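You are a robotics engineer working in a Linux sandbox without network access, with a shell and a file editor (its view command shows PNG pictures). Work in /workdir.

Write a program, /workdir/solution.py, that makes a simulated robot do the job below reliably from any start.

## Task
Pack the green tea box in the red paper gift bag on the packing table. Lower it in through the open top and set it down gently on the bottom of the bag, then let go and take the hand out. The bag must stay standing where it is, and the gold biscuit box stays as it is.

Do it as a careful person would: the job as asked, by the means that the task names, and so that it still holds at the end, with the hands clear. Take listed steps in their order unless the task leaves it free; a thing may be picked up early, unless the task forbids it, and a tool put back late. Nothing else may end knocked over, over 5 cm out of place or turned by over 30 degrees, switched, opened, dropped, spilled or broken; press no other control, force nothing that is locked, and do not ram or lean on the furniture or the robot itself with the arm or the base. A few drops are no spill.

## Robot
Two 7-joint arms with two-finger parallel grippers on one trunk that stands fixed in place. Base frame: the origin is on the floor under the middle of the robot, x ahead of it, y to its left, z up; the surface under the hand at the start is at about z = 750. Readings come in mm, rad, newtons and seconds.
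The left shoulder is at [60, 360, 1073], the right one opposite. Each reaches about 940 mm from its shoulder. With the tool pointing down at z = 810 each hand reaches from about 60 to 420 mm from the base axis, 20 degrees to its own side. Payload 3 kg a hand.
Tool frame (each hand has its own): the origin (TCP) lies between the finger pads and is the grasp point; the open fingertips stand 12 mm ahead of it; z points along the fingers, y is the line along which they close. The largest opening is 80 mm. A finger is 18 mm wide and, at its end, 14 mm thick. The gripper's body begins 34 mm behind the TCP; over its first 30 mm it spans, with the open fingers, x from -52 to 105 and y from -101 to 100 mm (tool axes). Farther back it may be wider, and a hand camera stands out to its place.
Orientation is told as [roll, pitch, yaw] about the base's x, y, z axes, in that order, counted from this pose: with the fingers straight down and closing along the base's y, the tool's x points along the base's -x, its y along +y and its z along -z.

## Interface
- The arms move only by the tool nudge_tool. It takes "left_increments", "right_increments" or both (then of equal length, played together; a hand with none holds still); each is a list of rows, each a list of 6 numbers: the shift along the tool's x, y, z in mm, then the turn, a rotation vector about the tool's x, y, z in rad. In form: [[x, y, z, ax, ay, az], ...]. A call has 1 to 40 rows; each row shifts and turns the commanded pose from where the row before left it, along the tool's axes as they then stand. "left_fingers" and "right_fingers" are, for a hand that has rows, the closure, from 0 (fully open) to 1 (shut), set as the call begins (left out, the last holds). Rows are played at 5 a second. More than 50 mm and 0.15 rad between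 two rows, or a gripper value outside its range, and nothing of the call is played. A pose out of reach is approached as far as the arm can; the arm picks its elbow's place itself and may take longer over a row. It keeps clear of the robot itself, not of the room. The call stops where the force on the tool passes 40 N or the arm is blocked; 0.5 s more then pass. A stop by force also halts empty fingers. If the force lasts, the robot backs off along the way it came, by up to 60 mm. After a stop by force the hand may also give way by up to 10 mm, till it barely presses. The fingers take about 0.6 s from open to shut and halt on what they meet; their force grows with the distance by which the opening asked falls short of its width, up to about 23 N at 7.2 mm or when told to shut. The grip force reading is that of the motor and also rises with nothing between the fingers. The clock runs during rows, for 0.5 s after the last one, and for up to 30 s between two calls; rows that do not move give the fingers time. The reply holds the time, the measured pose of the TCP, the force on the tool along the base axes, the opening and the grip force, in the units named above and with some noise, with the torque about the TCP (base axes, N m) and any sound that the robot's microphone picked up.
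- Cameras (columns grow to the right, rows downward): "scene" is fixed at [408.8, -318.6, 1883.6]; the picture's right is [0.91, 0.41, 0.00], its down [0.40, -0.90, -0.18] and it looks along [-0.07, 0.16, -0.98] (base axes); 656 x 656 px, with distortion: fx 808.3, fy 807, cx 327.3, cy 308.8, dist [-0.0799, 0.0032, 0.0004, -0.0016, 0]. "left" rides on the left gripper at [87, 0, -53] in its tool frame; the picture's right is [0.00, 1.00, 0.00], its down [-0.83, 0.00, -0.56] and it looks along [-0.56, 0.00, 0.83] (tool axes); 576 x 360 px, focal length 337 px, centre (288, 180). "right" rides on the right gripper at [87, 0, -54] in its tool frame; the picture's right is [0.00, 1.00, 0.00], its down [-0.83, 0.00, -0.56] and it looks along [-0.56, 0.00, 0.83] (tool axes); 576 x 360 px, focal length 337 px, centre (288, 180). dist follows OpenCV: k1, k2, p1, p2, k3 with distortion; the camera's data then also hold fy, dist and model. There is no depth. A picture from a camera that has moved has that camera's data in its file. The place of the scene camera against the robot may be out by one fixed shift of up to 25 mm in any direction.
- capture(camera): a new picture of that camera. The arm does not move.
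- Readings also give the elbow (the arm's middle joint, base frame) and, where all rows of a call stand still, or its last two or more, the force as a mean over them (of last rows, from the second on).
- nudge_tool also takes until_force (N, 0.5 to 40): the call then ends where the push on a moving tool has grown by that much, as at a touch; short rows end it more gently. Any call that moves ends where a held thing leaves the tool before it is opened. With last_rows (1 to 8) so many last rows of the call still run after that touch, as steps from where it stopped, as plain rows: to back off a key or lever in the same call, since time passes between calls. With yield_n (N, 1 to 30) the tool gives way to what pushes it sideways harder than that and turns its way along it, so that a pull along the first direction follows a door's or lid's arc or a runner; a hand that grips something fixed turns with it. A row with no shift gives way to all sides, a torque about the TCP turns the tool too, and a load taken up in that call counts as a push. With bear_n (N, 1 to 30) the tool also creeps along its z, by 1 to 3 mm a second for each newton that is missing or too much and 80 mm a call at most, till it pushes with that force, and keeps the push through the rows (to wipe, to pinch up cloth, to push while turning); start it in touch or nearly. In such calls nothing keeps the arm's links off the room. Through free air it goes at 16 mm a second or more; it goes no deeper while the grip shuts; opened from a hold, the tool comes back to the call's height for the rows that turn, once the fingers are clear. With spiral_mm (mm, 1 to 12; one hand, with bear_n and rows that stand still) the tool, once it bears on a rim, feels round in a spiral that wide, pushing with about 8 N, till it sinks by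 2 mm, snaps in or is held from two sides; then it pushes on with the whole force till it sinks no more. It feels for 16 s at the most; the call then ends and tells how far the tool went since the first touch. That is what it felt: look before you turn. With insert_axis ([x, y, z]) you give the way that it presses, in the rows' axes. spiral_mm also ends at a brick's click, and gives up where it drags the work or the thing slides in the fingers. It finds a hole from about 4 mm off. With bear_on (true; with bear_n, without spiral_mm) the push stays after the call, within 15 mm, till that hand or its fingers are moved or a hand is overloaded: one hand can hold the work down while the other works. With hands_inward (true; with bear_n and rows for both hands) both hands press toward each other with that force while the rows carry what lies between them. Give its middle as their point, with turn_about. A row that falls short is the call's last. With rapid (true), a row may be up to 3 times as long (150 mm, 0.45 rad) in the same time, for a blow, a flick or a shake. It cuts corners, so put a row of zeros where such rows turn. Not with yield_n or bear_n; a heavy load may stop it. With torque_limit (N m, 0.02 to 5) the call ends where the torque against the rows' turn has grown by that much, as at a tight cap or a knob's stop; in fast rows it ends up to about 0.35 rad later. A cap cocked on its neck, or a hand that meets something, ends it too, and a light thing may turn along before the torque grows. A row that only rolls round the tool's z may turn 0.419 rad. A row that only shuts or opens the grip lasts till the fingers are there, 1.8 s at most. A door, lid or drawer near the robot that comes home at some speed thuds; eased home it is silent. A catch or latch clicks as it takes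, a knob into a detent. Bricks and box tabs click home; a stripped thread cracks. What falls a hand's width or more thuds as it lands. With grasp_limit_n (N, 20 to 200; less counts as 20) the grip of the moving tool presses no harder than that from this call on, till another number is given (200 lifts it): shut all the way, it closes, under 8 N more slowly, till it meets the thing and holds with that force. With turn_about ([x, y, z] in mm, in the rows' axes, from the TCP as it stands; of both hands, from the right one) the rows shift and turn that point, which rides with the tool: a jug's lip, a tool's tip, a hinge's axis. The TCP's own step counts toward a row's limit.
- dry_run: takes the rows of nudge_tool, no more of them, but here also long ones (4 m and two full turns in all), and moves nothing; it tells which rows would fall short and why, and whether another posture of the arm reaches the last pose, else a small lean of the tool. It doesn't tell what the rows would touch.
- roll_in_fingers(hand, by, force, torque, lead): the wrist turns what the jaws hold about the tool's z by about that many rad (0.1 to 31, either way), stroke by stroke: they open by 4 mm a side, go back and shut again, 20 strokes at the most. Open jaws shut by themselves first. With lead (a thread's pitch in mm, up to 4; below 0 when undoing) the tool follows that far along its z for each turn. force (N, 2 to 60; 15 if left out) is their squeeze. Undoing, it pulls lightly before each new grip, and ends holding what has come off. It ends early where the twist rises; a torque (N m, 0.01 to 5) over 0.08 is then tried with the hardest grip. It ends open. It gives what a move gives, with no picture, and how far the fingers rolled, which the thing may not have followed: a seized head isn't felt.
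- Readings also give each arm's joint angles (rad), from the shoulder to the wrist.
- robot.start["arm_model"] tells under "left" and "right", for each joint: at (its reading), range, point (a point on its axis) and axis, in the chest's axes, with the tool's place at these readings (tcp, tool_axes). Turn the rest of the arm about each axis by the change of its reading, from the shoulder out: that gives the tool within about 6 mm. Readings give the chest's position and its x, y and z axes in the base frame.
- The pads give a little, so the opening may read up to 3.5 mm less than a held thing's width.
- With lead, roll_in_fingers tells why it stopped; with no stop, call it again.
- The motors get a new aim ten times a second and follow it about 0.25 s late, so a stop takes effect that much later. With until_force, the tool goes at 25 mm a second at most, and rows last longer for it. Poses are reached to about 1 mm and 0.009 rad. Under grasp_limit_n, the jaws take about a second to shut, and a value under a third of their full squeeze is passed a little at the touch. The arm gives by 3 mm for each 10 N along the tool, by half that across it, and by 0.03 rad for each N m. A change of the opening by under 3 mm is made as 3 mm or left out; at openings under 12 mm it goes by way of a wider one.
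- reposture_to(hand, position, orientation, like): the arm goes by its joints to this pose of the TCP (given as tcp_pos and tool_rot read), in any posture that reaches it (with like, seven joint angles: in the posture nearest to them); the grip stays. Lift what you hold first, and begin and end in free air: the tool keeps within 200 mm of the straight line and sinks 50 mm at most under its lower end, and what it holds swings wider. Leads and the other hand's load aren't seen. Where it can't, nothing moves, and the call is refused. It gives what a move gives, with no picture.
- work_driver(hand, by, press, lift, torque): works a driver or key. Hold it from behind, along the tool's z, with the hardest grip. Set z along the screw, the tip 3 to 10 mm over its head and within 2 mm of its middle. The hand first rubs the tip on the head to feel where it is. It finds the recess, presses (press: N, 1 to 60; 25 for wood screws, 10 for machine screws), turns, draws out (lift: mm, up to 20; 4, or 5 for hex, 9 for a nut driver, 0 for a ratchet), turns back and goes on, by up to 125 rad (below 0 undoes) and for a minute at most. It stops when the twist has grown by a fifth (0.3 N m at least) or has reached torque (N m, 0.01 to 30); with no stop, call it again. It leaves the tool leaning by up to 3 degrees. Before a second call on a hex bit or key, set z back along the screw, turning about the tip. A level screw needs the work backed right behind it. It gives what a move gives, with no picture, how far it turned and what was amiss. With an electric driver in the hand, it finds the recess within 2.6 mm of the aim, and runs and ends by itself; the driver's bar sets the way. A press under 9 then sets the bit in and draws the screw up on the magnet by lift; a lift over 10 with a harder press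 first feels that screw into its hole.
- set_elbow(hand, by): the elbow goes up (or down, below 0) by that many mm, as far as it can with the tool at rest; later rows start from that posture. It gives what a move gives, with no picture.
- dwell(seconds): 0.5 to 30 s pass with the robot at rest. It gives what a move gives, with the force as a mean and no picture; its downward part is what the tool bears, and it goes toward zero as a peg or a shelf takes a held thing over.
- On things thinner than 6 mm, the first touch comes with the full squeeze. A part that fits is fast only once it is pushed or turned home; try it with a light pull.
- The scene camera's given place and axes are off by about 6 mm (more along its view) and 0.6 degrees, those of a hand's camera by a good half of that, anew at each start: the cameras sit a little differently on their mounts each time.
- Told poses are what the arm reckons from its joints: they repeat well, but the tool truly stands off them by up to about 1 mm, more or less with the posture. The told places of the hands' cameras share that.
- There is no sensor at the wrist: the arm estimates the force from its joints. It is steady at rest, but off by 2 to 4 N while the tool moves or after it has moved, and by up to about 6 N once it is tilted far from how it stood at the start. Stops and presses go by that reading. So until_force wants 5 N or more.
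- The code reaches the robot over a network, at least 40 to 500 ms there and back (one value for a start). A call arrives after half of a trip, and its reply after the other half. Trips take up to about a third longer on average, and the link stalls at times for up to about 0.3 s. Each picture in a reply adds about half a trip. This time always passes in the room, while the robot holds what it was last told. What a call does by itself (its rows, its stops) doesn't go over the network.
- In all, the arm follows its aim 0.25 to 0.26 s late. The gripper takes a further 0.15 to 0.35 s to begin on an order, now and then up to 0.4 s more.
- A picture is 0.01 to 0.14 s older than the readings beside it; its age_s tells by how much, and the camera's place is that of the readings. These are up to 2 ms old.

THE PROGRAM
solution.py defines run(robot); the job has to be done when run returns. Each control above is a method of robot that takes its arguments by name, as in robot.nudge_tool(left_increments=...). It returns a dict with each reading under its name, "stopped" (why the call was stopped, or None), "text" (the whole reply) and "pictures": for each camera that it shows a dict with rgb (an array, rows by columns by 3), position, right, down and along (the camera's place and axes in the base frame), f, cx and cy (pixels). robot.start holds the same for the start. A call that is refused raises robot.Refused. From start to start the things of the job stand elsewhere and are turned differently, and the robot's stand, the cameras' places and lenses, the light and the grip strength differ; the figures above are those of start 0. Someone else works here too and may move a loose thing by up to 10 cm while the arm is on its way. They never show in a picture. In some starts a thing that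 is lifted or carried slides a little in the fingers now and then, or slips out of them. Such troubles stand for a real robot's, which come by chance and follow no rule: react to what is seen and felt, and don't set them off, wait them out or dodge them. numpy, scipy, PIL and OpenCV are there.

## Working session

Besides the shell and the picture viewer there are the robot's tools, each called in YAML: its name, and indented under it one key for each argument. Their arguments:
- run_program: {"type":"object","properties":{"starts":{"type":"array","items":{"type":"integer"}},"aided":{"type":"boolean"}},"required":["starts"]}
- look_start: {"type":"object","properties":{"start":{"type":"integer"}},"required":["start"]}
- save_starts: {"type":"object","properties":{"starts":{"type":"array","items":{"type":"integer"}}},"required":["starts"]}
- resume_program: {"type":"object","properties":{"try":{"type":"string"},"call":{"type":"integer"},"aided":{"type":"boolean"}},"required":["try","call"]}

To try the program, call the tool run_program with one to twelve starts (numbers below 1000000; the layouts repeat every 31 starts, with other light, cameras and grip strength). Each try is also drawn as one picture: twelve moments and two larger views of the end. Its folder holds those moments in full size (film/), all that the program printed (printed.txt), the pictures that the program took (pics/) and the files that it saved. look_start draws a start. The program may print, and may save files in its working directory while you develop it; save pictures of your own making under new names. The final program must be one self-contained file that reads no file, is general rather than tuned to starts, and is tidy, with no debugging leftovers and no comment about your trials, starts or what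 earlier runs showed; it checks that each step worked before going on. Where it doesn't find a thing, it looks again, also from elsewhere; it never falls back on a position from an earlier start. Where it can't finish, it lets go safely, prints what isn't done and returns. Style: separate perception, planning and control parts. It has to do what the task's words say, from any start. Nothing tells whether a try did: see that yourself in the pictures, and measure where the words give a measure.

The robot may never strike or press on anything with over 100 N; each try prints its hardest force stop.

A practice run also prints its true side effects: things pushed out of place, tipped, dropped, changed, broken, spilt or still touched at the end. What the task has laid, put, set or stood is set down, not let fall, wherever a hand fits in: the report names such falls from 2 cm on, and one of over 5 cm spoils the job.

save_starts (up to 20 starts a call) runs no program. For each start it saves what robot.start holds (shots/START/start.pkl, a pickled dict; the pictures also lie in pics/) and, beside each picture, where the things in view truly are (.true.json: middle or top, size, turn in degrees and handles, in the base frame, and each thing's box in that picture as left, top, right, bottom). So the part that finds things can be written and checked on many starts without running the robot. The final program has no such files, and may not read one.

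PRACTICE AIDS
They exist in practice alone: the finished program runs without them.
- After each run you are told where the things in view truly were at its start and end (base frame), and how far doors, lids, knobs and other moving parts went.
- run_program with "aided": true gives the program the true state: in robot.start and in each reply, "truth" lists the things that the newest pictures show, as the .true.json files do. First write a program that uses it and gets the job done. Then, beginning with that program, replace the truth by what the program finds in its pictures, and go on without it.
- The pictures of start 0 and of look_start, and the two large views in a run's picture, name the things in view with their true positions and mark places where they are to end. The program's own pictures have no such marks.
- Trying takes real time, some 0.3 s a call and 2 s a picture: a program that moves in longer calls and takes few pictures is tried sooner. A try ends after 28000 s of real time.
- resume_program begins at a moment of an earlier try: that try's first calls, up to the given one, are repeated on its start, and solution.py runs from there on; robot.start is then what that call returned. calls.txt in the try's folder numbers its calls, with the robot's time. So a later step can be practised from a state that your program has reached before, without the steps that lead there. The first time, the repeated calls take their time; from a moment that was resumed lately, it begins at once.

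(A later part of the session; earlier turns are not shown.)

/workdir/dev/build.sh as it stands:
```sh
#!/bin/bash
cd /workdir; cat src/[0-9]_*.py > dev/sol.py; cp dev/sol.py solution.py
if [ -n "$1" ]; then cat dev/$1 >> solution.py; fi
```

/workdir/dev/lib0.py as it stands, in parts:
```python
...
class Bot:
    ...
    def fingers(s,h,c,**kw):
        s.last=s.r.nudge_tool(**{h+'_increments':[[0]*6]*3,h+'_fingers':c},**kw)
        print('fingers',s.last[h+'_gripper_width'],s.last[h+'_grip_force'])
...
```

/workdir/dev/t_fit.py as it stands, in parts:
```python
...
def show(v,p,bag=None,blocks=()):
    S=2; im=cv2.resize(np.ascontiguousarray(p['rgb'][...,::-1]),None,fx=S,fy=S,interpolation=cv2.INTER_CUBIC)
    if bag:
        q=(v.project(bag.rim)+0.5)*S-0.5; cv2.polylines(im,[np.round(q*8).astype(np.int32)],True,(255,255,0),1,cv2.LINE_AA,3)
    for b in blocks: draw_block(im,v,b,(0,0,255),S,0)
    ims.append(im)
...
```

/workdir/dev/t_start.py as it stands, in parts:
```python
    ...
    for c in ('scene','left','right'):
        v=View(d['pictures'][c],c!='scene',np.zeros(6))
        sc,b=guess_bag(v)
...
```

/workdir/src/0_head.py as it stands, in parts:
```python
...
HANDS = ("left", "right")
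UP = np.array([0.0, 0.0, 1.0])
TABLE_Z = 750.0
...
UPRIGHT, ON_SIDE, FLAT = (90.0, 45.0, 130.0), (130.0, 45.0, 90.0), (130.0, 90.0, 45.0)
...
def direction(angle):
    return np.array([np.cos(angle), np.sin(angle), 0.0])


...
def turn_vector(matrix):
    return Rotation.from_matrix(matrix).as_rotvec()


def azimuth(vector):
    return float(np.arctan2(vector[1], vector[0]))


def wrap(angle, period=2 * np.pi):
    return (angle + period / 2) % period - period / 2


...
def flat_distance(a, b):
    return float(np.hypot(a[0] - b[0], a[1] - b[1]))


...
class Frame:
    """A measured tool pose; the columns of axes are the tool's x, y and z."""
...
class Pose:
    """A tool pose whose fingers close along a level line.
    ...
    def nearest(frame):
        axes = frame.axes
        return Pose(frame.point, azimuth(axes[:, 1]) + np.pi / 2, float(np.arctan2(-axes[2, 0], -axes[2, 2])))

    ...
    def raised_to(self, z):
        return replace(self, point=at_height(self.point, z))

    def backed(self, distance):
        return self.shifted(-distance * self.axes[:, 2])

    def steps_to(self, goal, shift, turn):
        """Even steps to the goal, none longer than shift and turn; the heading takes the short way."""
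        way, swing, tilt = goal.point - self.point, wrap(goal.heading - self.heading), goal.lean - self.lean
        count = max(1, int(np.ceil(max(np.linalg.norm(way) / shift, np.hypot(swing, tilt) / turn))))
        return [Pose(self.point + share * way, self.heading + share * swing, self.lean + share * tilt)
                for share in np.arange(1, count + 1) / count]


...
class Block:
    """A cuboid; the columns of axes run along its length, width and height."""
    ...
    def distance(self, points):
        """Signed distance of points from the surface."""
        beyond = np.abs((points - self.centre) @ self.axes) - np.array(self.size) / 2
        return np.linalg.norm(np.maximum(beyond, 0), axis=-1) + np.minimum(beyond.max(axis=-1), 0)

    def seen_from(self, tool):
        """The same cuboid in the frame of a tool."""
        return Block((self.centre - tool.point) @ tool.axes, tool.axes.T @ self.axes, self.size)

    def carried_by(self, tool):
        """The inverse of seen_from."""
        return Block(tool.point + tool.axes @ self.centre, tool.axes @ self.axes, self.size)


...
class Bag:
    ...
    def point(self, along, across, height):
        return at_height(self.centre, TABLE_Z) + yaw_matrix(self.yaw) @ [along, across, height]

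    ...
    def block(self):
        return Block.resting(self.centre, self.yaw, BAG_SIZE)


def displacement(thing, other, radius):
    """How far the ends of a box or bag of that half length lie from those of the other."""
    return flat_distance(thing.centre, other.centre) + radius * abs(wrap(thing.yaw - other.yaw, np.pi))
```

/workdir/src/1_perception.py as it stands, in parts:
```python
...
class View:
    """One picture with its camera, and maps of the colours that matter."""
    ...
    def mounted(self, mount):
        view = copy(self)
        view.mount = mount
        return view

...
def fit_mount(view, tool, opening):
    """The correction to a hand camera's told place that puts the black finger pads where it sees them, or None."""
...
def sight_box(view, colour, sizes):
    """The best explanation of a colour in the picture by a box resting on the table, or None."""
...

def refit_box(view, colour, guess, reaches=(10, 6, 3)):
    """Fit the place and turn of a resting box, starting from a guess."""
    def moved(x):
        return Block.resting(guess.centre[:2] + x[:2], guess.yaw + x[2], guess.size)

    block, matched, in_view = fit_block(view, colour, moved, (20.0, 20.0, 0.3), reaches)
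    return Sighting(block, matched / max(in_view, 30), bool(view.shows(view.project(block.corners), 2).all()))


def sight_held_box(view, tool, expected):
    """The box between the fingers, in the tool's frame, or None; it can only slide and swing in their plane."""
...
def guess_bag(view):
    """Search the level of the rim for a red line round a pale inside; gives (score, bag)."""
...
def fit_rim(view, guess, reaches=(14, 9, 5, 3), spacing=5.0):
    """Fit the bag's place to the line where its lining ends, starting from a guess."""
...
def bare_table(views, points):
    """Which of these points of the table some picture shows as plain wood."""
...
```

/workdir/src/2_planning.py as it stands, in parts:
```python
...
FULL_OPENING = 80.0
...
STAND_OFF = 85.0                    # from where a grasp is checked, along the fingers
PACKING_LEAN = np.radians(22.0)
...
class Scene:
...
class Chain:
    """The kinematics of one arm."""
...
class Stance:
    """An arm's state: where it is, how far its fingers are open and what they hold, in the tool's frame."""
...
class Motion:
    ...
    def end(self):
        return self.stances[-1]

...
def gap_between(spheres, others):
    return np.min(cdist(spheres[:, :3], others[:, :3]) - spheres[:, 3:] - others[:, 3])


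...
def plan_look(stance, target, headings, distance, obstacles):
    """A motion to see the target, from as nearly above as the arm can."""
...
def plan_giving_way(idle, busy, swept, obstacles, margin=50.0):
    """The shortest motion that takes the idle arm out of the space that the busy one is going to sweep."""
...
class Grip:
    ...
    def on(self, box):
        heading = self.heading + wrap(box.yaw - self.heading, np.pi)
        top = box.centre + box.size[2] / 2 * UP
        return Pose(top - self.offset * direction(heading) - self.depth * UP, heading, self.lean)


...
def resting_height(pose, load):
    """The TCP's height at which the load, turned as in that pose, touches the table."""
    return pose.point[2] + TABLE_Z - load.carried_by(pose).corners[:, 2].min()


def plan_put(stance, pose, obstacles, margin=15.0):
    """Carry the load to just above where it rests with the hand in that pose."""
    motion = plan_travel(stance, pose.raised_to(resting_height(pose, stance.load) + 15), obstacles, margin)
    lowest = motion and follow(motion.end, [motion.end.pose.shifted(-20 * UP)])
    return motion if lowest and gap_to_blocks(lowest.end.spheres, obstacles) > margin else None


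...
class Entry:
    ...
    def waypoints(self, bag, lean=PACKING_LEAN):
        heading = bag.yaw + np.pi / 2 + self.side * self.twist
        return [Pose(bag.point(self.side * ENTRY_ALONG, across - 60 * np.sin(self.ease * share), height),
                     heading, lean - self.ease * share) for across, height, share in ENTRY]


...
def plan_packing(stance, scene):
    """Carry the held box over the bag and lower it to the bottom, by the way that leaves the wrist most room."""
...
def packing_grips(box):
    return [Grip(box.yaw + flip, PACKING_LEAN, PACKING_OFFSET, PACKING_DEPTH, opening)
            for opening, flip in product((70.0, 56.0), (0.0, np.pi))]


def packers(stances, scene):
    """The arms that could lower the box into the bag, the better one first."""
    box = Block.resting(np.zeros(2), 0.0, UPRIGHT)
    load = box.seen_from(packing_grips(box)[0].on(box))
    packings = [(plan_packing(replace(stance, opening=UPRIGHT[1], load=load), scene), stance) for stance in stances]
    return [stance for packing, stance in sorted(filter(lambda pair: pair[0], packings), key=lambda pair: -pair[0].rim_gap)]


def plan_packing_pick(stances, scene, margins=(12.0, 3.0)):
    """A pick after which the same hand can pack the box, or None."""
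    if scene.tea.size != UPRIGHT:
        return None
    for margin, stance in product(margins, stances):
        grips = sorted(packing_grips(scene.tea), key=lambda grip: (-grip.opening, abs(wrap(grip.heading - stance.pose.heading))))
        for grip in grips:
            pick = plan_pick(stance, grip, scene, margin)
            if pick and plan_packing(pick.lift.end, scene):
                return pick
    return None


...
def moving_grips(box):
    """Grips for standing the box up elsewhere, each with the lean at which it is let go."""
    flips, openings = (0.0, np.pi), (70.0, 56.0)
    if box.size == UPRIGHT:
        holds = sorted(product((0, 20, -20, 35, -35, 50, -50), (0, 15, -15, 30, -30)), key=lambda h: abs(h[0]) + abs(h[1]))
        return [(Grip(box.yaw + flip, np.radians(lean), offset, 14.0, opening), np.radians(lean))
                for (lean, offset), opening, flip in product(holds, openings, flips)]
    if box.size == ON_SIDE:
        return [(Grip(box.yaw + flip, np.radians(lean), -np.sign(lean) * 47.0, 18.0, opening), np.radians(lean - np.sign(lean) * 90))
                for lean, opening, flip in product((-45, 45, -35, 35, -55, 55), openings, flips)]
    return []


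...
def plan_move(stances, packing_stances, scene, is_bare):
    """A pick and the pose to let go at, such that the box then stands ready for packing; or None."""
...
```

```bash
cd /workdir; cat > src/3_control.py <<'E'
# ======================================================================================================
# Control
# ======================================================================================================

ROWS_PER_CALL = 40
TOOL_AT_ZERO = np.diag([-1.0, 1.0, -1.0])
EMPTY_PACE, LOADED_PACE, CAREFUL_PACE, TOUCH_PACE = (40.0, 0.13), (25.0, 0.08), (5.0, 0.03), (1.5, 0.03)   # per row
GUARD_FORCE, TOUCH_FORCE = 10.0, 6.0


class Setback(Exception):
    """A step did not turn out as it should."""


class Body:
    """Moves the arms and keeps their readings."""

    def __init__(self, robot):
        self.robot, self.readings = robot, robot.start
        chest = Frame(np.array(robot.start["chest position"], float), np.array(robot.start["chest axes"], float).T)
        self.chains = {hand: Chain(hand, robot.start["arm_model"][hand], chest, self.tool(hand)) for hand in HANDS}
        self.loads = dict.fromkeys(HANDS)

    def tool(self, hand):
        axes = Rotation.from_euler("xyz", self.readings[f"{hand}_tool_rot"]).as_matrix() @ TOOL_AT_ZERO
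        return Frame(np.array(self.readings[f"{hand}_tcp_pos"], float), axes)

    def pose(self, hand):
        return Pose.nearest(self.tool(hand))

    def opening(self, hand):
        return self.readings[f"{hand}_gripper_width"]

    def stance(self, hand):
        joints = np.array(self.readings[f"{hand}_joint angles"], float)
        return Stance(self.chains[hand], self.pose(hand), joints, self.opening(hand), self.loads[hand])

    def picture(self, camera):
        return self.robot.capture(camera=camera)["pictures"][camera]

    def nudge(self, hand, rows, **options):
        """Play rows; gives the reason for a stop, or None."""
        try:
            self.readings = self.robot.nudge_tool(**{f"{hand}_increments": rows}, **options)
        except self.robot.Refused as refusal:
            raise Setback(f"a move was refused ({refusal})") from refusal
        if self.loads[hand] and not self.grips_box(hand):
            self.loads[hand] = None
            raise Setback("the box slipped out of the fingers")
        return self.readings["stopped"]

    def grips_box(self, hand):
        return abs(self.opening(hand) - UPRIGHT[1]) < 6.0

    def play(self, hand, waypoints, pace, **options):
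        """Go along the waypoints; gives why the hand did not get to their end, or None."""
        poses = [self.pose(hand)]
        for waypoint in waypoints:
            poses += poses[-1].steps_to(waypoint, *pace)
        for first in range(1, len(poses), ROWS_PER_CALL):
            part = [self.tool(hand)] + poses[first:first + ROWS_PER_CALL]
            rows = [[*map(float, (b.point - a.point) @ a.axes), *map(float, turn_vector(a.axes.T @ b.axes))]
                    for a, b in zip(part, part[1:])]
            stopped = self.nudge(hand, rows, **options)
            if stopped:
                return stopped
            tool = self.tool(hand)
            if np.linalg.norm(tool.point - part[-1].point) > 5 or np.linalg.norm(turn_vector(tool.axes.T @ part[-1].axes)) > 0.04:
                return "the arm fell short"
        return None

    def move(self, hand, waypoints, pace=None, **options):
        stopped = self.play(hand, waypoints, pace or (LOADED_PACE if self.loads[hand] else EMPTY_PACE), **options)
        if stopped:
            raise Setback(f"a move of the {hand} hand ended early ({stopped})")

    def feel_along(self, hand, waypoints):
        self.move(hand, waypoints, CAREFUL_PACE, until_force=GUARD_FORCE)

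    def set_fingers(self, hand, opening):
        self.loads[hand] = None
        for _ in range(3):
            if abs(self.opening(hand) - opening) < 2.0:
                return
            self.nudge(hand, [[0.0] * 6] * 4, **{f"{hand}_fingers": 1 - opening / FULL_OPENING})
        raise Setback("the fingers did not open")

    def take(self, hand, load):
        self.nudge(hand, [[0.0] * 6] * 5, **{f"{hand}_fingers": 1.0})
        if not self.grips_box(hand):
            raise Setback("the fingers did not close on the box")
        self.loads[hand] = load

    def touch_down(self, hand):
        """Lower the load until it stands on what lies at the table's height."""
        resting = resting_height(self.pose(hand), self.loads[hand])
        goal = self.pose(hand).raised_to(resting - 6)
        for _ in range(3):
            stopped = self.play(hand, [goal], TOUCH_PACE, until_force=TOUCH_FORCE)
            if self.tool(hand).point[2] < resting + 3:
                return
        raise Setback(f"the box did not come to stand ({stopped})")


E
cat > src/4_job.py <<'E'
# ======================================================================================================
# The job
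# ======================================================================================================

ATTEMPTS = 10
SEARCH_PLACES = [np.array([x, y, TABLE_Z]) for x in (500.0, 800.0) for y in (0.0, 350.0, -350.0, 650.0)]


class Job:
    def __init__(self, robot):
        self.body, self.scene = Body(robot), Scene()
        self.mounts = dict.fromkeys(("scene", *HANDS), np.zeros(6))
        self.uncalibrated = set(HANDS)
        self.hands = list(HANDS)        # in the order of preference
        self.close_views = []           # of the table, to find bare places in
        self.taken_from = None
        self.note_roughly([self.view(camera, picture) for camera, picture in robot.start["pictures"].items()])

    # ---- Looking ----

    def view(self, camera, picture=None):
        view = View(picture or self.body.picture(camera), camera in HANDS, self.mounts[camera])
        if camera in self.uncalibrated and self.body.opening(camera) > FULL_OPENING - 2:
            mount = fit_mount(view.mounted(np.zeros(6)), self.body.tool(camera), self.body.opening(camera))
            if mount is not None:
                self.mounts[camera] = view.mount = mount
                self.uncalibrated.remove(camera)
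        if camera in HANDS and not self.body.loads[camera]:
            self.close_views = self.close_views[-7:] + [view]
        return view

    def note_roughly(self, views):
        """Fill in what is not known from the best of these pictures."""
        if not self.scene.bag:
            score, bag = max(map(guess_bag, views), key=lambda guess: guess[0])
            self.scene.bag = bag if score > 0.22 else None
        if not self.scene.tea:
            self.scene.tea = best_box([sight_box(view, view.green, (UPRIGHT, ON_SIDE, FLAT)) for view in views], 0.45)
        if not self.scene.gold:
            self.scene.gold = best_box([sight_box(view, view.gold, (UPRIGHT,)) for view in views], 0.6)

    def look_at(self, target, headings, distance):
        """A picture from above, by the first hand that gets there; None if neither does."""
        for hand in self.hands:
            stance = self.body.stance(hand)
            near_first = sorted(headings, key=lambda heading: abs(wrap(heading - stance.pose.heading)))
            motion = plan_look(stance, target, near_first, distance, self.scene.everything)
            if motion:
                self.travel(motion)
                return self.view(hand)
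        return None

    def search(self, name):
        """Look about until the bag or the tea box is known roughly."""
        if not getattr(self.scene, name):
            self.note_roughly([self.view(camera) for camera in ("scene", *HANDS)])
        for place in SEARCH_PLACES:
            if getattr(self.scene, name):
                return
            view = self.look_at(place, (0.0, np.pi), 600.0)
            self.note_roughly([view] * bool(view) + [self.view("scene")])
        if not getattr(self.scene, name):
            raise Setback(f"the {name} was not found")

    def measure_bag(self):
        for _ in range(4):
            self.search("bag")
            guess = self.scene.bag
            self.choose_hands()
            view = self.look_at(guess.centre, (guess.yaw + np.pi / 2, guess.yaw - np.pi / 2), 310.0)
            if not view:
                raise Setback("the bag is out of reach")
            score, rough = guess_bag(view)
            fit = fit_rim(view, rough)
            if fit.match > 0.6 and fit.length > 600 and fit.ends > 60:
                self.scene.bag = fit.bag
                return
            self.scene.bag = rough if score > 0.22 else None
        raise Setback("the bag's rim could not be made out")

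    def measure_boxes(self):
        for _ in range(4):
            self.search("tea")
            guess = self.scene.tea
            view = self.look_at(guess.centre + guess.size[2] / 2 * UP, guess.yaw + np.pi / 2 * np.arange(4), 400.0)
            if not view:
                raise Setback("the tea box is out of reach")
            tea = sight_box(view, view.green, (UPRIGHT, ON_SIDE, FLAT))
            self.scene.tea = best_box([tea], 0.45)
            self.scene.gold = best_box([sight_box(view, view.gold, (UPRIGHT,))], 0.7) or self.scene.gold
            if tea and tea.whole and tea.match > 0.7 and flat_distance(tea.block.centre, guess.centre) < 50:
                return
        raise Setback("the tea box could not be made out")

    def choose_hands(self):
        """Prefer an arm that can pack, and of those the one nearer to its work."""
        able = [stance.chain.hand for stance in packers(map(self.body.stance, HANDS), self.scene)]
        things = [thing.centre for thing in (self.scene.bag, self.scene.tea) if thing]
        self.hands.sort(key=lambda hand: (hand not in able,
                                          max(flat_distance(self.body.chains[hand].shoulder, thing) for thing in things)))

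    # ---- Moving ----

    def make_room(self, *motions):
        """Take the other arm out of the way of these motions, if it is in it."""
        hand = motions[0].end.chain.hand
        idle = self.body.stance(HANDS[1 - HANDS.index(hand)])
        swept = np.vstack([motion.spheres for motion in motions])
        if gap_between(idle.spheres, swept) < 35.0:
            motion = plan_giving_way(idle, self.body.stance(hand), swept, self.scene.everything)
            if not motion:
                raise Setback("the other arm can't get out of the way")
            self.body.move(idle.chain.hand, motion.waypoints)

    def travel(self, motion):
        self.make_room(motion)
        self.body.move(motion.end.chain.hand, motion.waypoints)

    def pick_up(self, pick):
        """Take the tea box, checking on the way that it still stands where it did; gives the hand."""
        body, hand = self.body, pick.lift.end.chain.hand
        self.make_room(pick.approach, pick.descent, pick.lift)
        body.set_fingers(hand, pick.grip.opening)
        body.move(hand, pick.approach.waypoints)

        view = self.view(hand)
        seen = refit_box(view, view.green, self.scene.tea, (40, 20, 12, 8))
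        if seen.match < 0.6 or displacement(seen.block, self.scene.tea, 45.0) > 10:
            raise Setback("the tea box has moved")
        pose = pick.grip.on(seen.block)
        body.feel_along(hand, [pose.backed(STAND_OFF - 10), pose])

        expected = seen.block.seen_from(body.tool(hand))
        between = sight_held_box(self.view(hand), body.tool(hand), expected)
        if not between or np.linalg.norm(between.centre - expected.centre) > 7:
            raise Setback("the tea box is not between the fingers")
        body.take(hand, replace(between, centre=between.centre * [1, 0, 1]))
        self.taken_from, self.scene.tea = body.pose(hand), seen.block
        body.move(hand, pick.lift.waypoints[:1], (12.0, 0.05))
        body.move(hand, pick.lift.waypoints[1:])
        return hand

    def check_load(self, hand):
        """See how the box sits in the fingers now; gives the picture."""
        view = self.view(hand)
        load = sight_held_box(view, self.body.tool(hand), self.body.loads[hand])
        if not load:
            raise Setback("the box has shifted in the fingers")
        self.body.loads[hand] = load
        return view

    def put_down(self, hand, pose):
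        """Stand the box on the table with the hand at that place, and draw the hand back."""
        body = self.body
        motion = plan_put(body.stance(hand), replace(pose, lean=level_lean(pose, body.loads[hand])), self.scene.bystanders)
        if not motion:
            raise Setback("there is no room to put the box down")
        self.travel(motion)
        self.check_load(hand)
        body.touch_down(hand)
        self.scene.tea = as_resting(body.loads[hand].carried_by(body.tool(hand)))
        body.set_fingers(hand, 62.0)
        body.move(hand, [body.pose(hand).backed(STAND_OFF)], LOADED_PACE)

    def pack(self, hand):
        """Lower the held box to the bottom of the bag, let go and take the hand out."""
        body = self.body
        packing = plan_packing(body.stance(hand), self.scene)
        if not packing:
            raise Setback("the hand can't get into the bag from here")
        self.make_room(packing.carry, packing.descent)
        body.move(hand, packing.carry.waypoints)

        fit = fit_rim(self.check_load(hand), self.scene.bag, (20, 12, 6, 4))
        if fit.match < 0.6 or displacement(fit.bag, self.scene.bag, 100.0) > 10:
            raise Setback("the bag has moved")
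        way_in = packing.entry.waypoints(self.scene.bag)
        lean = level_lean(way_in[-1], body.loads[hand])
        if abs(lean - PACKING_LEAN) > np.radians(6):
            raise Setback("the box has swung in the fingers")
        way_in = packing.entry.waypoints(self.scene.bag, lean)
        way_in.append(way_in[-1].raised_to(resting_height(way_in[-1], body.loads[hand]) + 10))
        try:
            body.feel_along(hand, way_in)
            body.touch_down(hand)
            self.scene.tea = as_resting(body.loads[hand].carried_by(body.tool(hand)))
            body.set_fingers(hand, 56.0)
        finally:
            height = body.pose(hand).point[2]
            body.move(hand, [pose for pose in reversed(way_in) if pose.point[2] > height], (8.0, 0.03))

    def is_packed(self):
        """Look into the bag from above."""
        self.measure_bag()
        view = self.close_views[-1]
        tea = sight_box(view, view.green, (UPRIGHT, ON_SIDE, FLAT))
        return bool(tea) and self.scene.bag.block.distance(tea.block.centre) < 0

    # ---- The whole ----

    def attempt(self):
        """One pick: either into the bag, or to a place from where it can be packed."""
        self.measure_boxes()
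        stances = [self.body.stance(hand) for hand in self.hands]
        able = packers(stances, self.scene)
        if not able:
            raise Setback("no arm reaches into the bag")
        pick = plan_packing_pick(able, self.scene)
        if pick:
            self.pack(self.pick_up(pick))
            return True
        move = plan_move(stances, able, self.scene, lambda points: bare_table(self.close_views, points))
        if not move:
            raise Setback("there is no way to take the box")
        self.put_down(self.pick_up(move[0]), move[1])
        return False

    def free_hands(self):
        """Put down what is held and open the fingers."""
        for hand in HANDS:
            if self.body.loads[hand]:
                self.put_down(hand, self.taken_from)
            self.body.set_fingers(hand, max(self.body.opening(hand), 56.0))

    def run(self):
        trouble, look_again = None, True
        for _ in range(ATTEMPTS):
            try:
                self.free_hands()
                if look_again and self.is_packed():
                    return print("The tea box is in the bag.")
                look_again = self.attempt()
            except Setback as setback:
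                trouble, look_again = setback, True
                print(f"Setback: {setback}.")
        print(f"Not done: the tea box is not packed; {trouble}.")


def run(robot):
    Job(robot).run()
E
python - <<'E'
p='/workdir/src/1_perception.py'; s=open(p).read()
s=s.replace('''def refit_box(''','''def best_box(sightings, least_match):
    """The box of the best sighting that is good enough, or None; one that is cut off counts for less."""
    good = [sighting for sighting in sightings if sighting and sighting.match > least_match]
    return max(good, key=lambda sighting: sighting.match + 0.3 * sighting.whole).block if good else None


def refit_box(''')
open(p,'w').write(s)
p='/workdir/src/2_planning.py'; s=open(p).read()
s=s.replace('''def plan_put(''','''def level_lean(pose, load):
    """The lean nearest to the pose's at which the load stands level."""
    height_axis = load.carried_by(pose).axes[:, 2]
    return pose.lean - wrap(np.arctan2(height_axis @ direction(pose.heading), height_axis[2]), np.pi / 2)


def as_resting(box):
    """A level box with its sides named as it rests."""
    upward = int(np.argmax(np.abs(box.axes[2])))
    length, width = sorted(set(range(3)) - {upward}, key=lambda axis: -box.size[axis])
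    return Block.resting(box.centre, azimuth(box.axes[:, length]), tuple(box.size[axis] for axis in (length, width, upward)))


def plan_put(''')
old=s[s.index("    packings = [(plan_packing(replace(stance, opening=UPRIGHT[1]"):s.index("def plan_packing_pick(")]
s=s.replace(old,'''    return [stance for stance in stances if plan_packing(replace(stance, opening=UPRIGHT[1], load=load), scene)]


''').replace("The arms that could lower the box into the bag, the better one first.","The arms that could lower the box into the bag.")
s=s.replace("offset, 14.0, opening), np.radians(lean))\n                for (lean, offset), opening, flip in product(holds, openings, flips)]","offset, depth, opening), np.radians(lean))\n                for (lean, offset), (opening, depth), flip in product(holds, ((70.0, 14.0), (54.0, 9.0)), flips)]")
s=s.replace("product((70.0, 56.0), (0.0, np.pi))","product((70.0, 54.0), (0.0, np.pi))").replace("(12.0, 3.0)","(12.0, 2.0)")
open(p,'w').write(s)
E
cat > dev/tail.py <<'E'


# ---------------- development tail ----------------
import pickle as _pickle, time as _time
np.set_printoptions(suppress=True, linewidth=200, precision=1)
_PICS = []
def _truth(reply):
    t = reply.get("truth")
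    if not t: return ""
    out = []
    for x in (t["things"] if isinstance(t, dict) else t):
        if x["name"] == "tea box": out.append(f"tea {x.get('centre')} y{x.get('yaw')} t{x.get('tilt')}")
        if x["name"] == "red gift bag": out.append(f"bag {np.mean(x['corners'], axis=0) if 'corners' in x else x.get('centre')} top {x.get('top_z')}")
    return " TRUE " + "; ".join(out)
_nudge = Body.nudge
def nudge(self, hand, rows, **o):
    try: return _nudge(self, hand, rows, **o)
    finally:
        r = self.readings; p = self.pose(hand)
        print(f"  t{r['time']:.0f} {hand[0]} {len(rows)}r {p.point} hd{np.degrees(wrap(p.heading)):.0f} ln{np.degrees(p.lean):.0f} w{r[hand+'_gripper_width']} F{r[hand+'_wrist_force']} q{np.round(r[hand+'_joint angles'],2).tolist()}", r['stopped'] or '', ('TEXT ' + r['text'][:300].replace('\n', ' | ')) if any(k in r['text'] for k in ('short', 'reach', 'sound', 'heard', 'thud', 'block')) else '')
Body.nudge = nudge
def picture(self, camera):
    r = self.robot.capture(camera=camera); p = dict(r["pictures"][camera])
    print(f"  pic{len(_PICS)} {camera}{_truth(r)}")
    _PICS.append(dict(p, cam=camera, state={k: v for k, v in self.readings.items() if k not in ('pictures', 'text', 'truth')}, truth=r.get("truth")))
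    return p
Body.picture = picture
def _log(name, show):
    f = globals()[name]
    def g(*a, **k):
        r = f(*a, **k); print(f"    {name}:", show(r, *a)); return r
    globals()[name] = g
_b = lambda b: f"{b.centre} y{np.degrees(wrap(b.yaw, np.pi)):.1f}"
_log("fit_rim", lambda r, *a: f"{_b(r.bag)} m{r.match:.2f} len{r.length:.0f} ends{r.ends:.0f}")
_log("sight_box", lambda r, v, c, s: r and f"{'tea' if len(s) > 1 else 'gold'} {_b(r.block)} m{r.match:.2f} {r.whole}")
_log("sight_held_box", lambda r, v, t, e: r and f"d{r.centre - e.centre} swing{np.degrees(turn_vector(r.axes @ e.axes.T)[1]):.1f}")
_log("fit_mount", lambda r, *a: r if r is None else r[:3])
_log("plan_giving_way", lambda r, *a: r and r.end.pose.point)
_refit = refit_box
def refit_box(v, c, g, *a):
    r = _refit(v, c, g, *a)
    if a: print(f"    refit: {_b(r.block)} m{r.match:.2f}")
    return r
_pack = Job.pack
def pack(self, hand):
    p = plan_packing(self.body.stance(hand), self.scene)
    if p: print(f"    entry side {p.entry.side} tw{np.degrees(p.entry.twist):.0f} ease{np.degrees(p.entry.ease):.0f} rim{p.rim_gap:.1f} q{np.round(p.descent.end.joints, 2).tolist()}")
    return _pack(self, hand)
Job.pack = pack
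def run(robot):
    try: Job(robot).run()
    finally: _pickle.dump(_PICS, open("pics.pkl", "wb"))
E
bash dev/build.sh tail.py; python -c "import solution"
```

```text
(no output)
```

run_program:
  starts: [0]
  aided: true

```text
start 0: the program ran to its end; ended at 113 s after 39 calls; force stops 0; side effects: none; picture: runs/011_start0/film.png
truly, at the start (base frame, mm): tea box middle [333.0, -70.0, 815.0], turned -90.0 degrees; red gift bag middle [501.0, -350.0, 883.0]; red cord middle [437.0, -346.0, 1009.0]
truly, at the end (base frame, mm): tea box middle [491.0, -295.0, 816.0], turned 172.0 degrees; red gift bag middle [501.0, -350.0, 883.0]; red cord middle [437.0, -347.0, 1009.0]
44, 0.8, 1.4]  
  pic6 right TRUE tea [325.0, -78.0, 815.0] y-45.0 t0; bag [ 500. -350.  750.] top 1051.0
    refit: [325.1 -77.3 815. ] y-44.8 m1.00
  t61 r 18r [346.2 -96.2 871.2] hd135 ln22 w70.1 F[1.1, -1.5, 1.8] q[-0.6, -0.58, 1.64, 2.73, 0.44, 0.51, 1.4]  
  pic7 right TRUE tea [325.0, -78.0, 815.0] y-45.0 t0; bag [ 500. -350.  750.] top 1051.0
    sight_held_box: d[-0.6 -0.5  1.1] swing0.3
  t63 r 5r [346.  -96.5 871. ] hd135 ln22 w44.4 F[0.1, -1.2, 1.4] q[-0.6, -0.58, 1.64, 2.73, 0.45, 0.51, 1.4]  
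  t65 r 6r [345.5 -97.5 930.7] hd135 ln22 w44.4 F[-0.2, -2.0, -1.0] q[-0.35, -0.67, 1.35, 2.73, 0.42, 0.69, 1.37]  
  t68 r 12r [ 346.4  -97.4 1211.8] hd135 ln22 w44.4 F[0.1, -1.3, -1.2] q[-0.2, -0.86, 0.79, 2.26, 0.21, 1.42, 1.19]  
    entry side -1 tw5 ease0 rim0.8 q[0.95, 0.19, -0.81, 2.43, 0.29, 0.97, -3.08]
  t76 r 40r [ 451.6 -254.6 1213.7] hd-49 ln22 w44.2 F[-0.3, 1.2, -2.6] q[0.77, -0.43, -0.55, 2.08, 0.14, 1.6, -2.01]  
  t79 r 10r [ 476.1 -291.7 1209.4] hd-8 ln22 w44.2 F[0.2, 0.3, -0.6] q[0.88, -0.25, -0.67, 1.88, -0.02, 1.81, -2.75]  
  pic8 right TRUE tea [504.0, -296.0, 1154.0] y172.0 t0; bag [ 500. -350.  750.] top 1051.0
    sight_held_box: d[-0.6 -1.3 -0.1] swing-0.6
    fit_rim: [ 504.6 -353.1 1046. ] y86.4 m1.00 len110 ends45
  t88 r 40r [ 451.5 -290.  1026.5] hd-8 ln22 w44.2 F[-0.2, 0.2, -0.2] q[0.84, -0.23, -0.68, 2.35, -0.02, 1.33, -2.8]  
  t95 r 32r [ 462.  -291.4  881.5] hd-8 ln21 w44.2 F[-0.4, 0.5, -2.1] q[0.82, 0.13, -0.68, 2.44, 0.22, 0.96, -3.04]  
  t97 r 11r [ 463.  -290.7  871.3] hd-8 ln21 w44.2 F[0.2, -0.1, 2.2] q[0.88, 0.18, -0.74, 2.44, 0.26, 0.94, -3.06] stopped in row 10 (right hand): the force on the tool changed by as much as was asked; the commanded pose now lies on the row's line, as far along as the tool got 
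  t99 r 4r [ 462.1 -291.4  871.3] hd-8 ln21 w56.2 F[-1.3, -1.1, 1.0] q[0.88, 0.18, -0.74, 2.44, 0.26, 0.94, -3.06]  
  t107 r 40r [ 476.9 -291.4 1155.6] hd-8 ln21 w56.2 F[-0.6, 0.6, 0.6] q[0.89, -0.26, -0.7, 2.02, -0.03, 1.67, -2.76]  
  t109 r 7r [ 475.7 -292.4 1210.4] hd-8 ln21 w56.2 F[0.7, 0.3, 0.0] q[0.89, -0.26, -0.68, 1.89, -0.02, 1.8, -2.75]  
  t113 r 14r [ 445.9 -346.  1268.9] hd-3 ln-25 w56.2 F[-0.1, -1.7, 2.2] q[0.72, -0.9, -0.42, 2.38, -0.55, 1.23, -2.61]  
  pic9 right TRUE tea [491.0, -295.0, 816.0] y172.0 t0; bag [ 500.5 -350.   750. ] top 1051.0
    fit_rim: [ 503.  -349.8 1046. ] y86.8 m0.97 len975 ends265
    sight_box: tea [ 492.4 -295.   815. ] y-7.7 m0.95 True
The tea box is in the bag.
```

```bash
cd /workdir; cut -c1-260 runs/011_start0/printed.txt | head -60
```

```text
    fit_mount: [-0.7  1.1 -0.6]
    fit_mount: [ 1.4 -1.9  2. ]
    sight_box: tea [340.3 -66.2 815. ] y89.3 m0.82 True
    sight_box: None
    sight_box: tea [332.9 -70.  815. ] y89.6 m0.96 False
    sight_box: gold [484.6 -66.8 815. ] y87.9 m0.79 True
    sight_box: gold [464.3 -58.7 815. ] y-7.5 m0.35 False
    sight_box: gold [480.5 -67.1 815. ] y89.9 m0.87 True
  t4 r 8r [ 560.9 -357.8 1269.1] hd178 ln-26 w79.9 F[1.1, -0.5, 0.7] q[-0.09, 0.19, 0.11, 1.27, 0.0, 2.13, 0.05]  
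  pic0 right TRUE tea [333.0, -70.0, 815.0] y-90.0 t0; bag [ 500. -350.  750.] top 1051.0
    fit_rim: [ 500.7 -349.5 1046. ] y86.8 m0.97 len975 ends265
    sight_box: tea [318.2 -48.6 795. ] y-72.8 m0.48 False
    plan_giving_way: [ 353.   208.6 1326. ]
  t8 l 14r [ 352.9  208.8 1326.2] hd-150 ln-0 w79.9 F[1.3, -0.8, -0.4] q[0.66, -0.64, -0.11, 2.0, -0.07, 1.77, 1.09]  
  t12 r 14r [ 394.8  -67.1 1193. ] hd179 ln-26 w79.9 F[-0.3, 0.7, -0.1] q[0.18, -0.14, 0.38, 1.88, 0.29, 1.78, 0.57]  
  pic1 right TRUE tea [333.0, -70.0, 815.0] y-90.0 t0; bag [ 500. -350.  750.] top 1051.0
    sight_box: tea [332.9 -69.5 815. ] y-90.0 m0.94 True
    sight_box: gold [471.8 -71.7 815. ] y-88.9 m0.75 False
  t15 r 4r [ 394.9  -67.4 1193.1] hd179 ln-26 w70.1 F[-0.2, 0.6, -0.2] q[0.18, -0.14, 0.38, 1.88, 0.29, 1.78, 0.57]  
  t20 r 23r [333.7 -69.3 951.5] hd-90 ln0 w70.1 F[-0.1, -1.3, 0.7] q[0.49, -0.27, 0.34, 2.7, 0.14, 0.7, -0.86]  
  pic2 right TRUE tea [333.0, -70.0, 815.0] y-90.0 t0; bag [ 500. -350.  750.] top 1051.0
    refit: [334. -69. 815.] y90.0 m0.83
  t24 r 18r [334.1 -68.9 865.3] hd-90 ln-0 w70.1 F[-1.1, -0.7, 1.2] q[0.45, -0.0, 0.36, 2.73, 0.01, 0.42, -0.77]  
  pic3 right TRUE tea [333.0, -70.0, 815.0] y-90.0 t0; bag [ 500. -350.  750.] top 1051.0
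    sight_held_box: d[-0.8 -0.   2. ] swing0.3
  t26 r 5r [334.  -68.9 865.3] hd-90 ln-0 w44.2 F[-1.0, 0.0, 1.4] q[0.45, -0.01, 0.36, 2.73, 0.01, 0.42, -0.77]  
  t28 r 6r [333.1 -69.9 925.4] hd-90 ln0 w44.2 F[-1.0, -1.4, -1.2] q[0.48, -0.2, 0.35, 2.72, 0.12, 0.61, -0.84]  
  t31 r 12r [ 332.4  -69.1 1207.7] hd-90 ln0 w44.2 F[-0.2, -0.4, -2.3] q[0.48, -0.53, 0.26, 2.22, 0.14, 1.43, -0.88]  
  t37 r 27r [324.1 -76.  882.4] hd-45 ln0 w44.2 F[0.3, -1.1, -0.5] q[0.64, -0.09, 0.19, 2.76, 0.04, 0.47, -1.56]  
  pic4 right TRUE tea [325.0, -77.0, 832.0] y-45.0 t0; bag [ 500. -350.  750.] top 1051.0
    sight_held_box: d[ 0.4 -1.8 -0.2] swing0.4
  t40 r 14r [324.7 -76.8 865.1] hd-45 ln-0 w44.2 F[-0.3, -0.6, -0.7] q[0.63, -0.04, 0.19, 2.77, 0.02, 0.41, -1.55] stopped in row 13 (right hand): the force on the tool changed by as much as was asked; the commanded pose now lies on the row's line, as far alon
  t42 r 4r [324.7 -76.7 865.1] hd-45 ln-0 w62.2 F[0.0, -0.8, 0.3] q[0.63, -0.04, 0.19, 2.77, 0.02, 0.41, -1.56]  
  t44 r 4r [324.7 -76.9 949.8] hd-45 ln-0 w62.2 F[0.9, -0.7, -1.9] q[0.65, -0.29, 0.18, 2.73, 0.08, 0.7, -1.6]  
  t46 r 11r [ 286.4  -37.3 1194.3] hd-45 ln-25 w62.2 F[-0.9, -2.8, 0.7] q[0.62, -0.5, 0.44, 2.24, -0.23, 1.47, -1.31]  
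  pic5 right TRUE tea [325.0, -78.0, 815.0] y-45.0 t0; bag [ 500. -350.  750.] top 1051.0
    sight_box: tea [326.2 -77.8 815. ] y-44.8 m0.93 True
    sight_box: gold [482.6 -72.3 815. ] y-89.7 m0.91 False
  t49 r 4r [ 286.4  -37.2 1194.1] hd-45 ln-26 w70.1 F[-0.3, -2.0, 0.5] q[0.62, -0.5, 0.44, 2.23, -0.23, 1.47, -1.31]  
  t56 r 35r [322.6 -74.8 949. ] hd135 ln22 w70.1 F[0.7, -2.1, 0.1] q[-0.25, -0.72, 1.3, 2.69, 0.44, 0.8, 1.4]  
  pic6 right TRUE tea [325.0, -78.0, 815.0] y-45.0 t0; bag [ 500. -350.  750.] top 1051.0
    refit: [325.1 -77.3 815. ] y-44.8 m1.00
  t61 r 18r [346.2 -96.2 871.2] hd135 ln22 w70.1 F[1.1, -1.5, 1.8] q[-0.6, -0.58, 1.64, 2.73, 0.44, 0.51, 1.4]  
  pic7 right TRUE tea [325.0, -78.0, 815.0] y-45.0 t0; bag [ 500. -350.  750.] top 1051.0
    sight_held_box: d[-0.6 -0.5  1.1] swing0.3
  t63 r 5r [346.  -96.5 871. ] hd135 ln22 w44.4 F[0.1, -1.2, 1.4] q[-0.6, -0.58, 1.64, 2.73, 0.45, 0.51, 1.4]  
  t65 r 6r [345.5 -97.5 930.7] hd135 ln22 w44.4 F[-0.2, -2.0, -1.0] q[-0.35, -0.67, 1.35, 2.73, 0.42, 0.69, 1.37]  
  t68 r 12r [ 346.4  -97.4 1211.8] hd135 ln22 w44.4 F[0.1, -1.3, -1.2] q[-0.2, -0.86, 0.79, 2.26, 0.21, 1.42, 1.19]  
    entry side -1 tw5 ease0 rim0.8 q[0.95, 0.19, -0.81, 2.43, 0.29, 0.97, -3.08]
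  t76 r 40r [ 451.6 -254.6 1213.7] hd-49 ln22 w44.2 F[-0.3, 1.2, -2.6] q[0.77, -0.43, -0.55, 2.08, 0.14, 1.6, -2.01]  
  t79 r 10r [ 476.1 -291.7 1209.4] hd-8 ln22 w44.2 F[0.2, 0.3, -0.6] q[0.88, -0.25, -0.67, 1.88, -0.02, 1.81, -2.75]  
  pic8 right TRUE tea [504.0, -296.0, 1154.0] y172.0 t0; bag [ 500. -350.  750.] top 1051.0
    sight_held_box: d[-0.6 -1.3 -0.1] swing-0.6
    fit_rim: [ 504.6 -353.1 1046. ] y86.4 m1.00 len110 ends45
  t88 r 40r [ 451.5 -290.  1026.5] hd-8 ln22 w44.2 F[-0.2, 0.2, -0.2] q[0.84, -0.23, -0.68, 2.35, -0.02, 1.33, -2.8]  
  t95 r 32r [ 462.  -291.4  881.5] hd-8 ln21 w44.2 F[-0.4, 0.5, -2.1] q[0.82, 0.13, -0.68, 2.44, 0.22, 0.96, -3.04]  
  t97 r 11r [ 463.  -290.7  871.3] hd-8 ln21 w44.2 F[0.2, -0.1, 2.2] q[0.88, 0.18, -0.74, 2.44, 0.26, 0.94, -3.06] stopped in row 10 (right hand): the force on the tool changed by as much as was asked; the commanded pose now lies on the row's line, as far alon
  t99 r 4r [ 462.1 -291.4  871.3] hd-8 ln21 w56.2 F[-1.3, -1.1, 1.0] q[0.88, 0.18, -0.74, 2.44, 0.26, 0.94, -3.06]  
  t107 r 40r [ 476.9 -291.4 1155.6] hd-8 ln21 w56.2 F[-0.6, 0.6, 0.6] q[0.89, -0.26, -0.7, 2.02, -0.03, 1.67, -2.76]  
  t109 r 7r [ 475.7 -292.4 1210.4] hd-8 ln21 w56.2 F[0.7, 0.3, 0.0] q[0.89, -0.26, -0.68, 1.89, -0.02, 1.8, -2.75]  
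```

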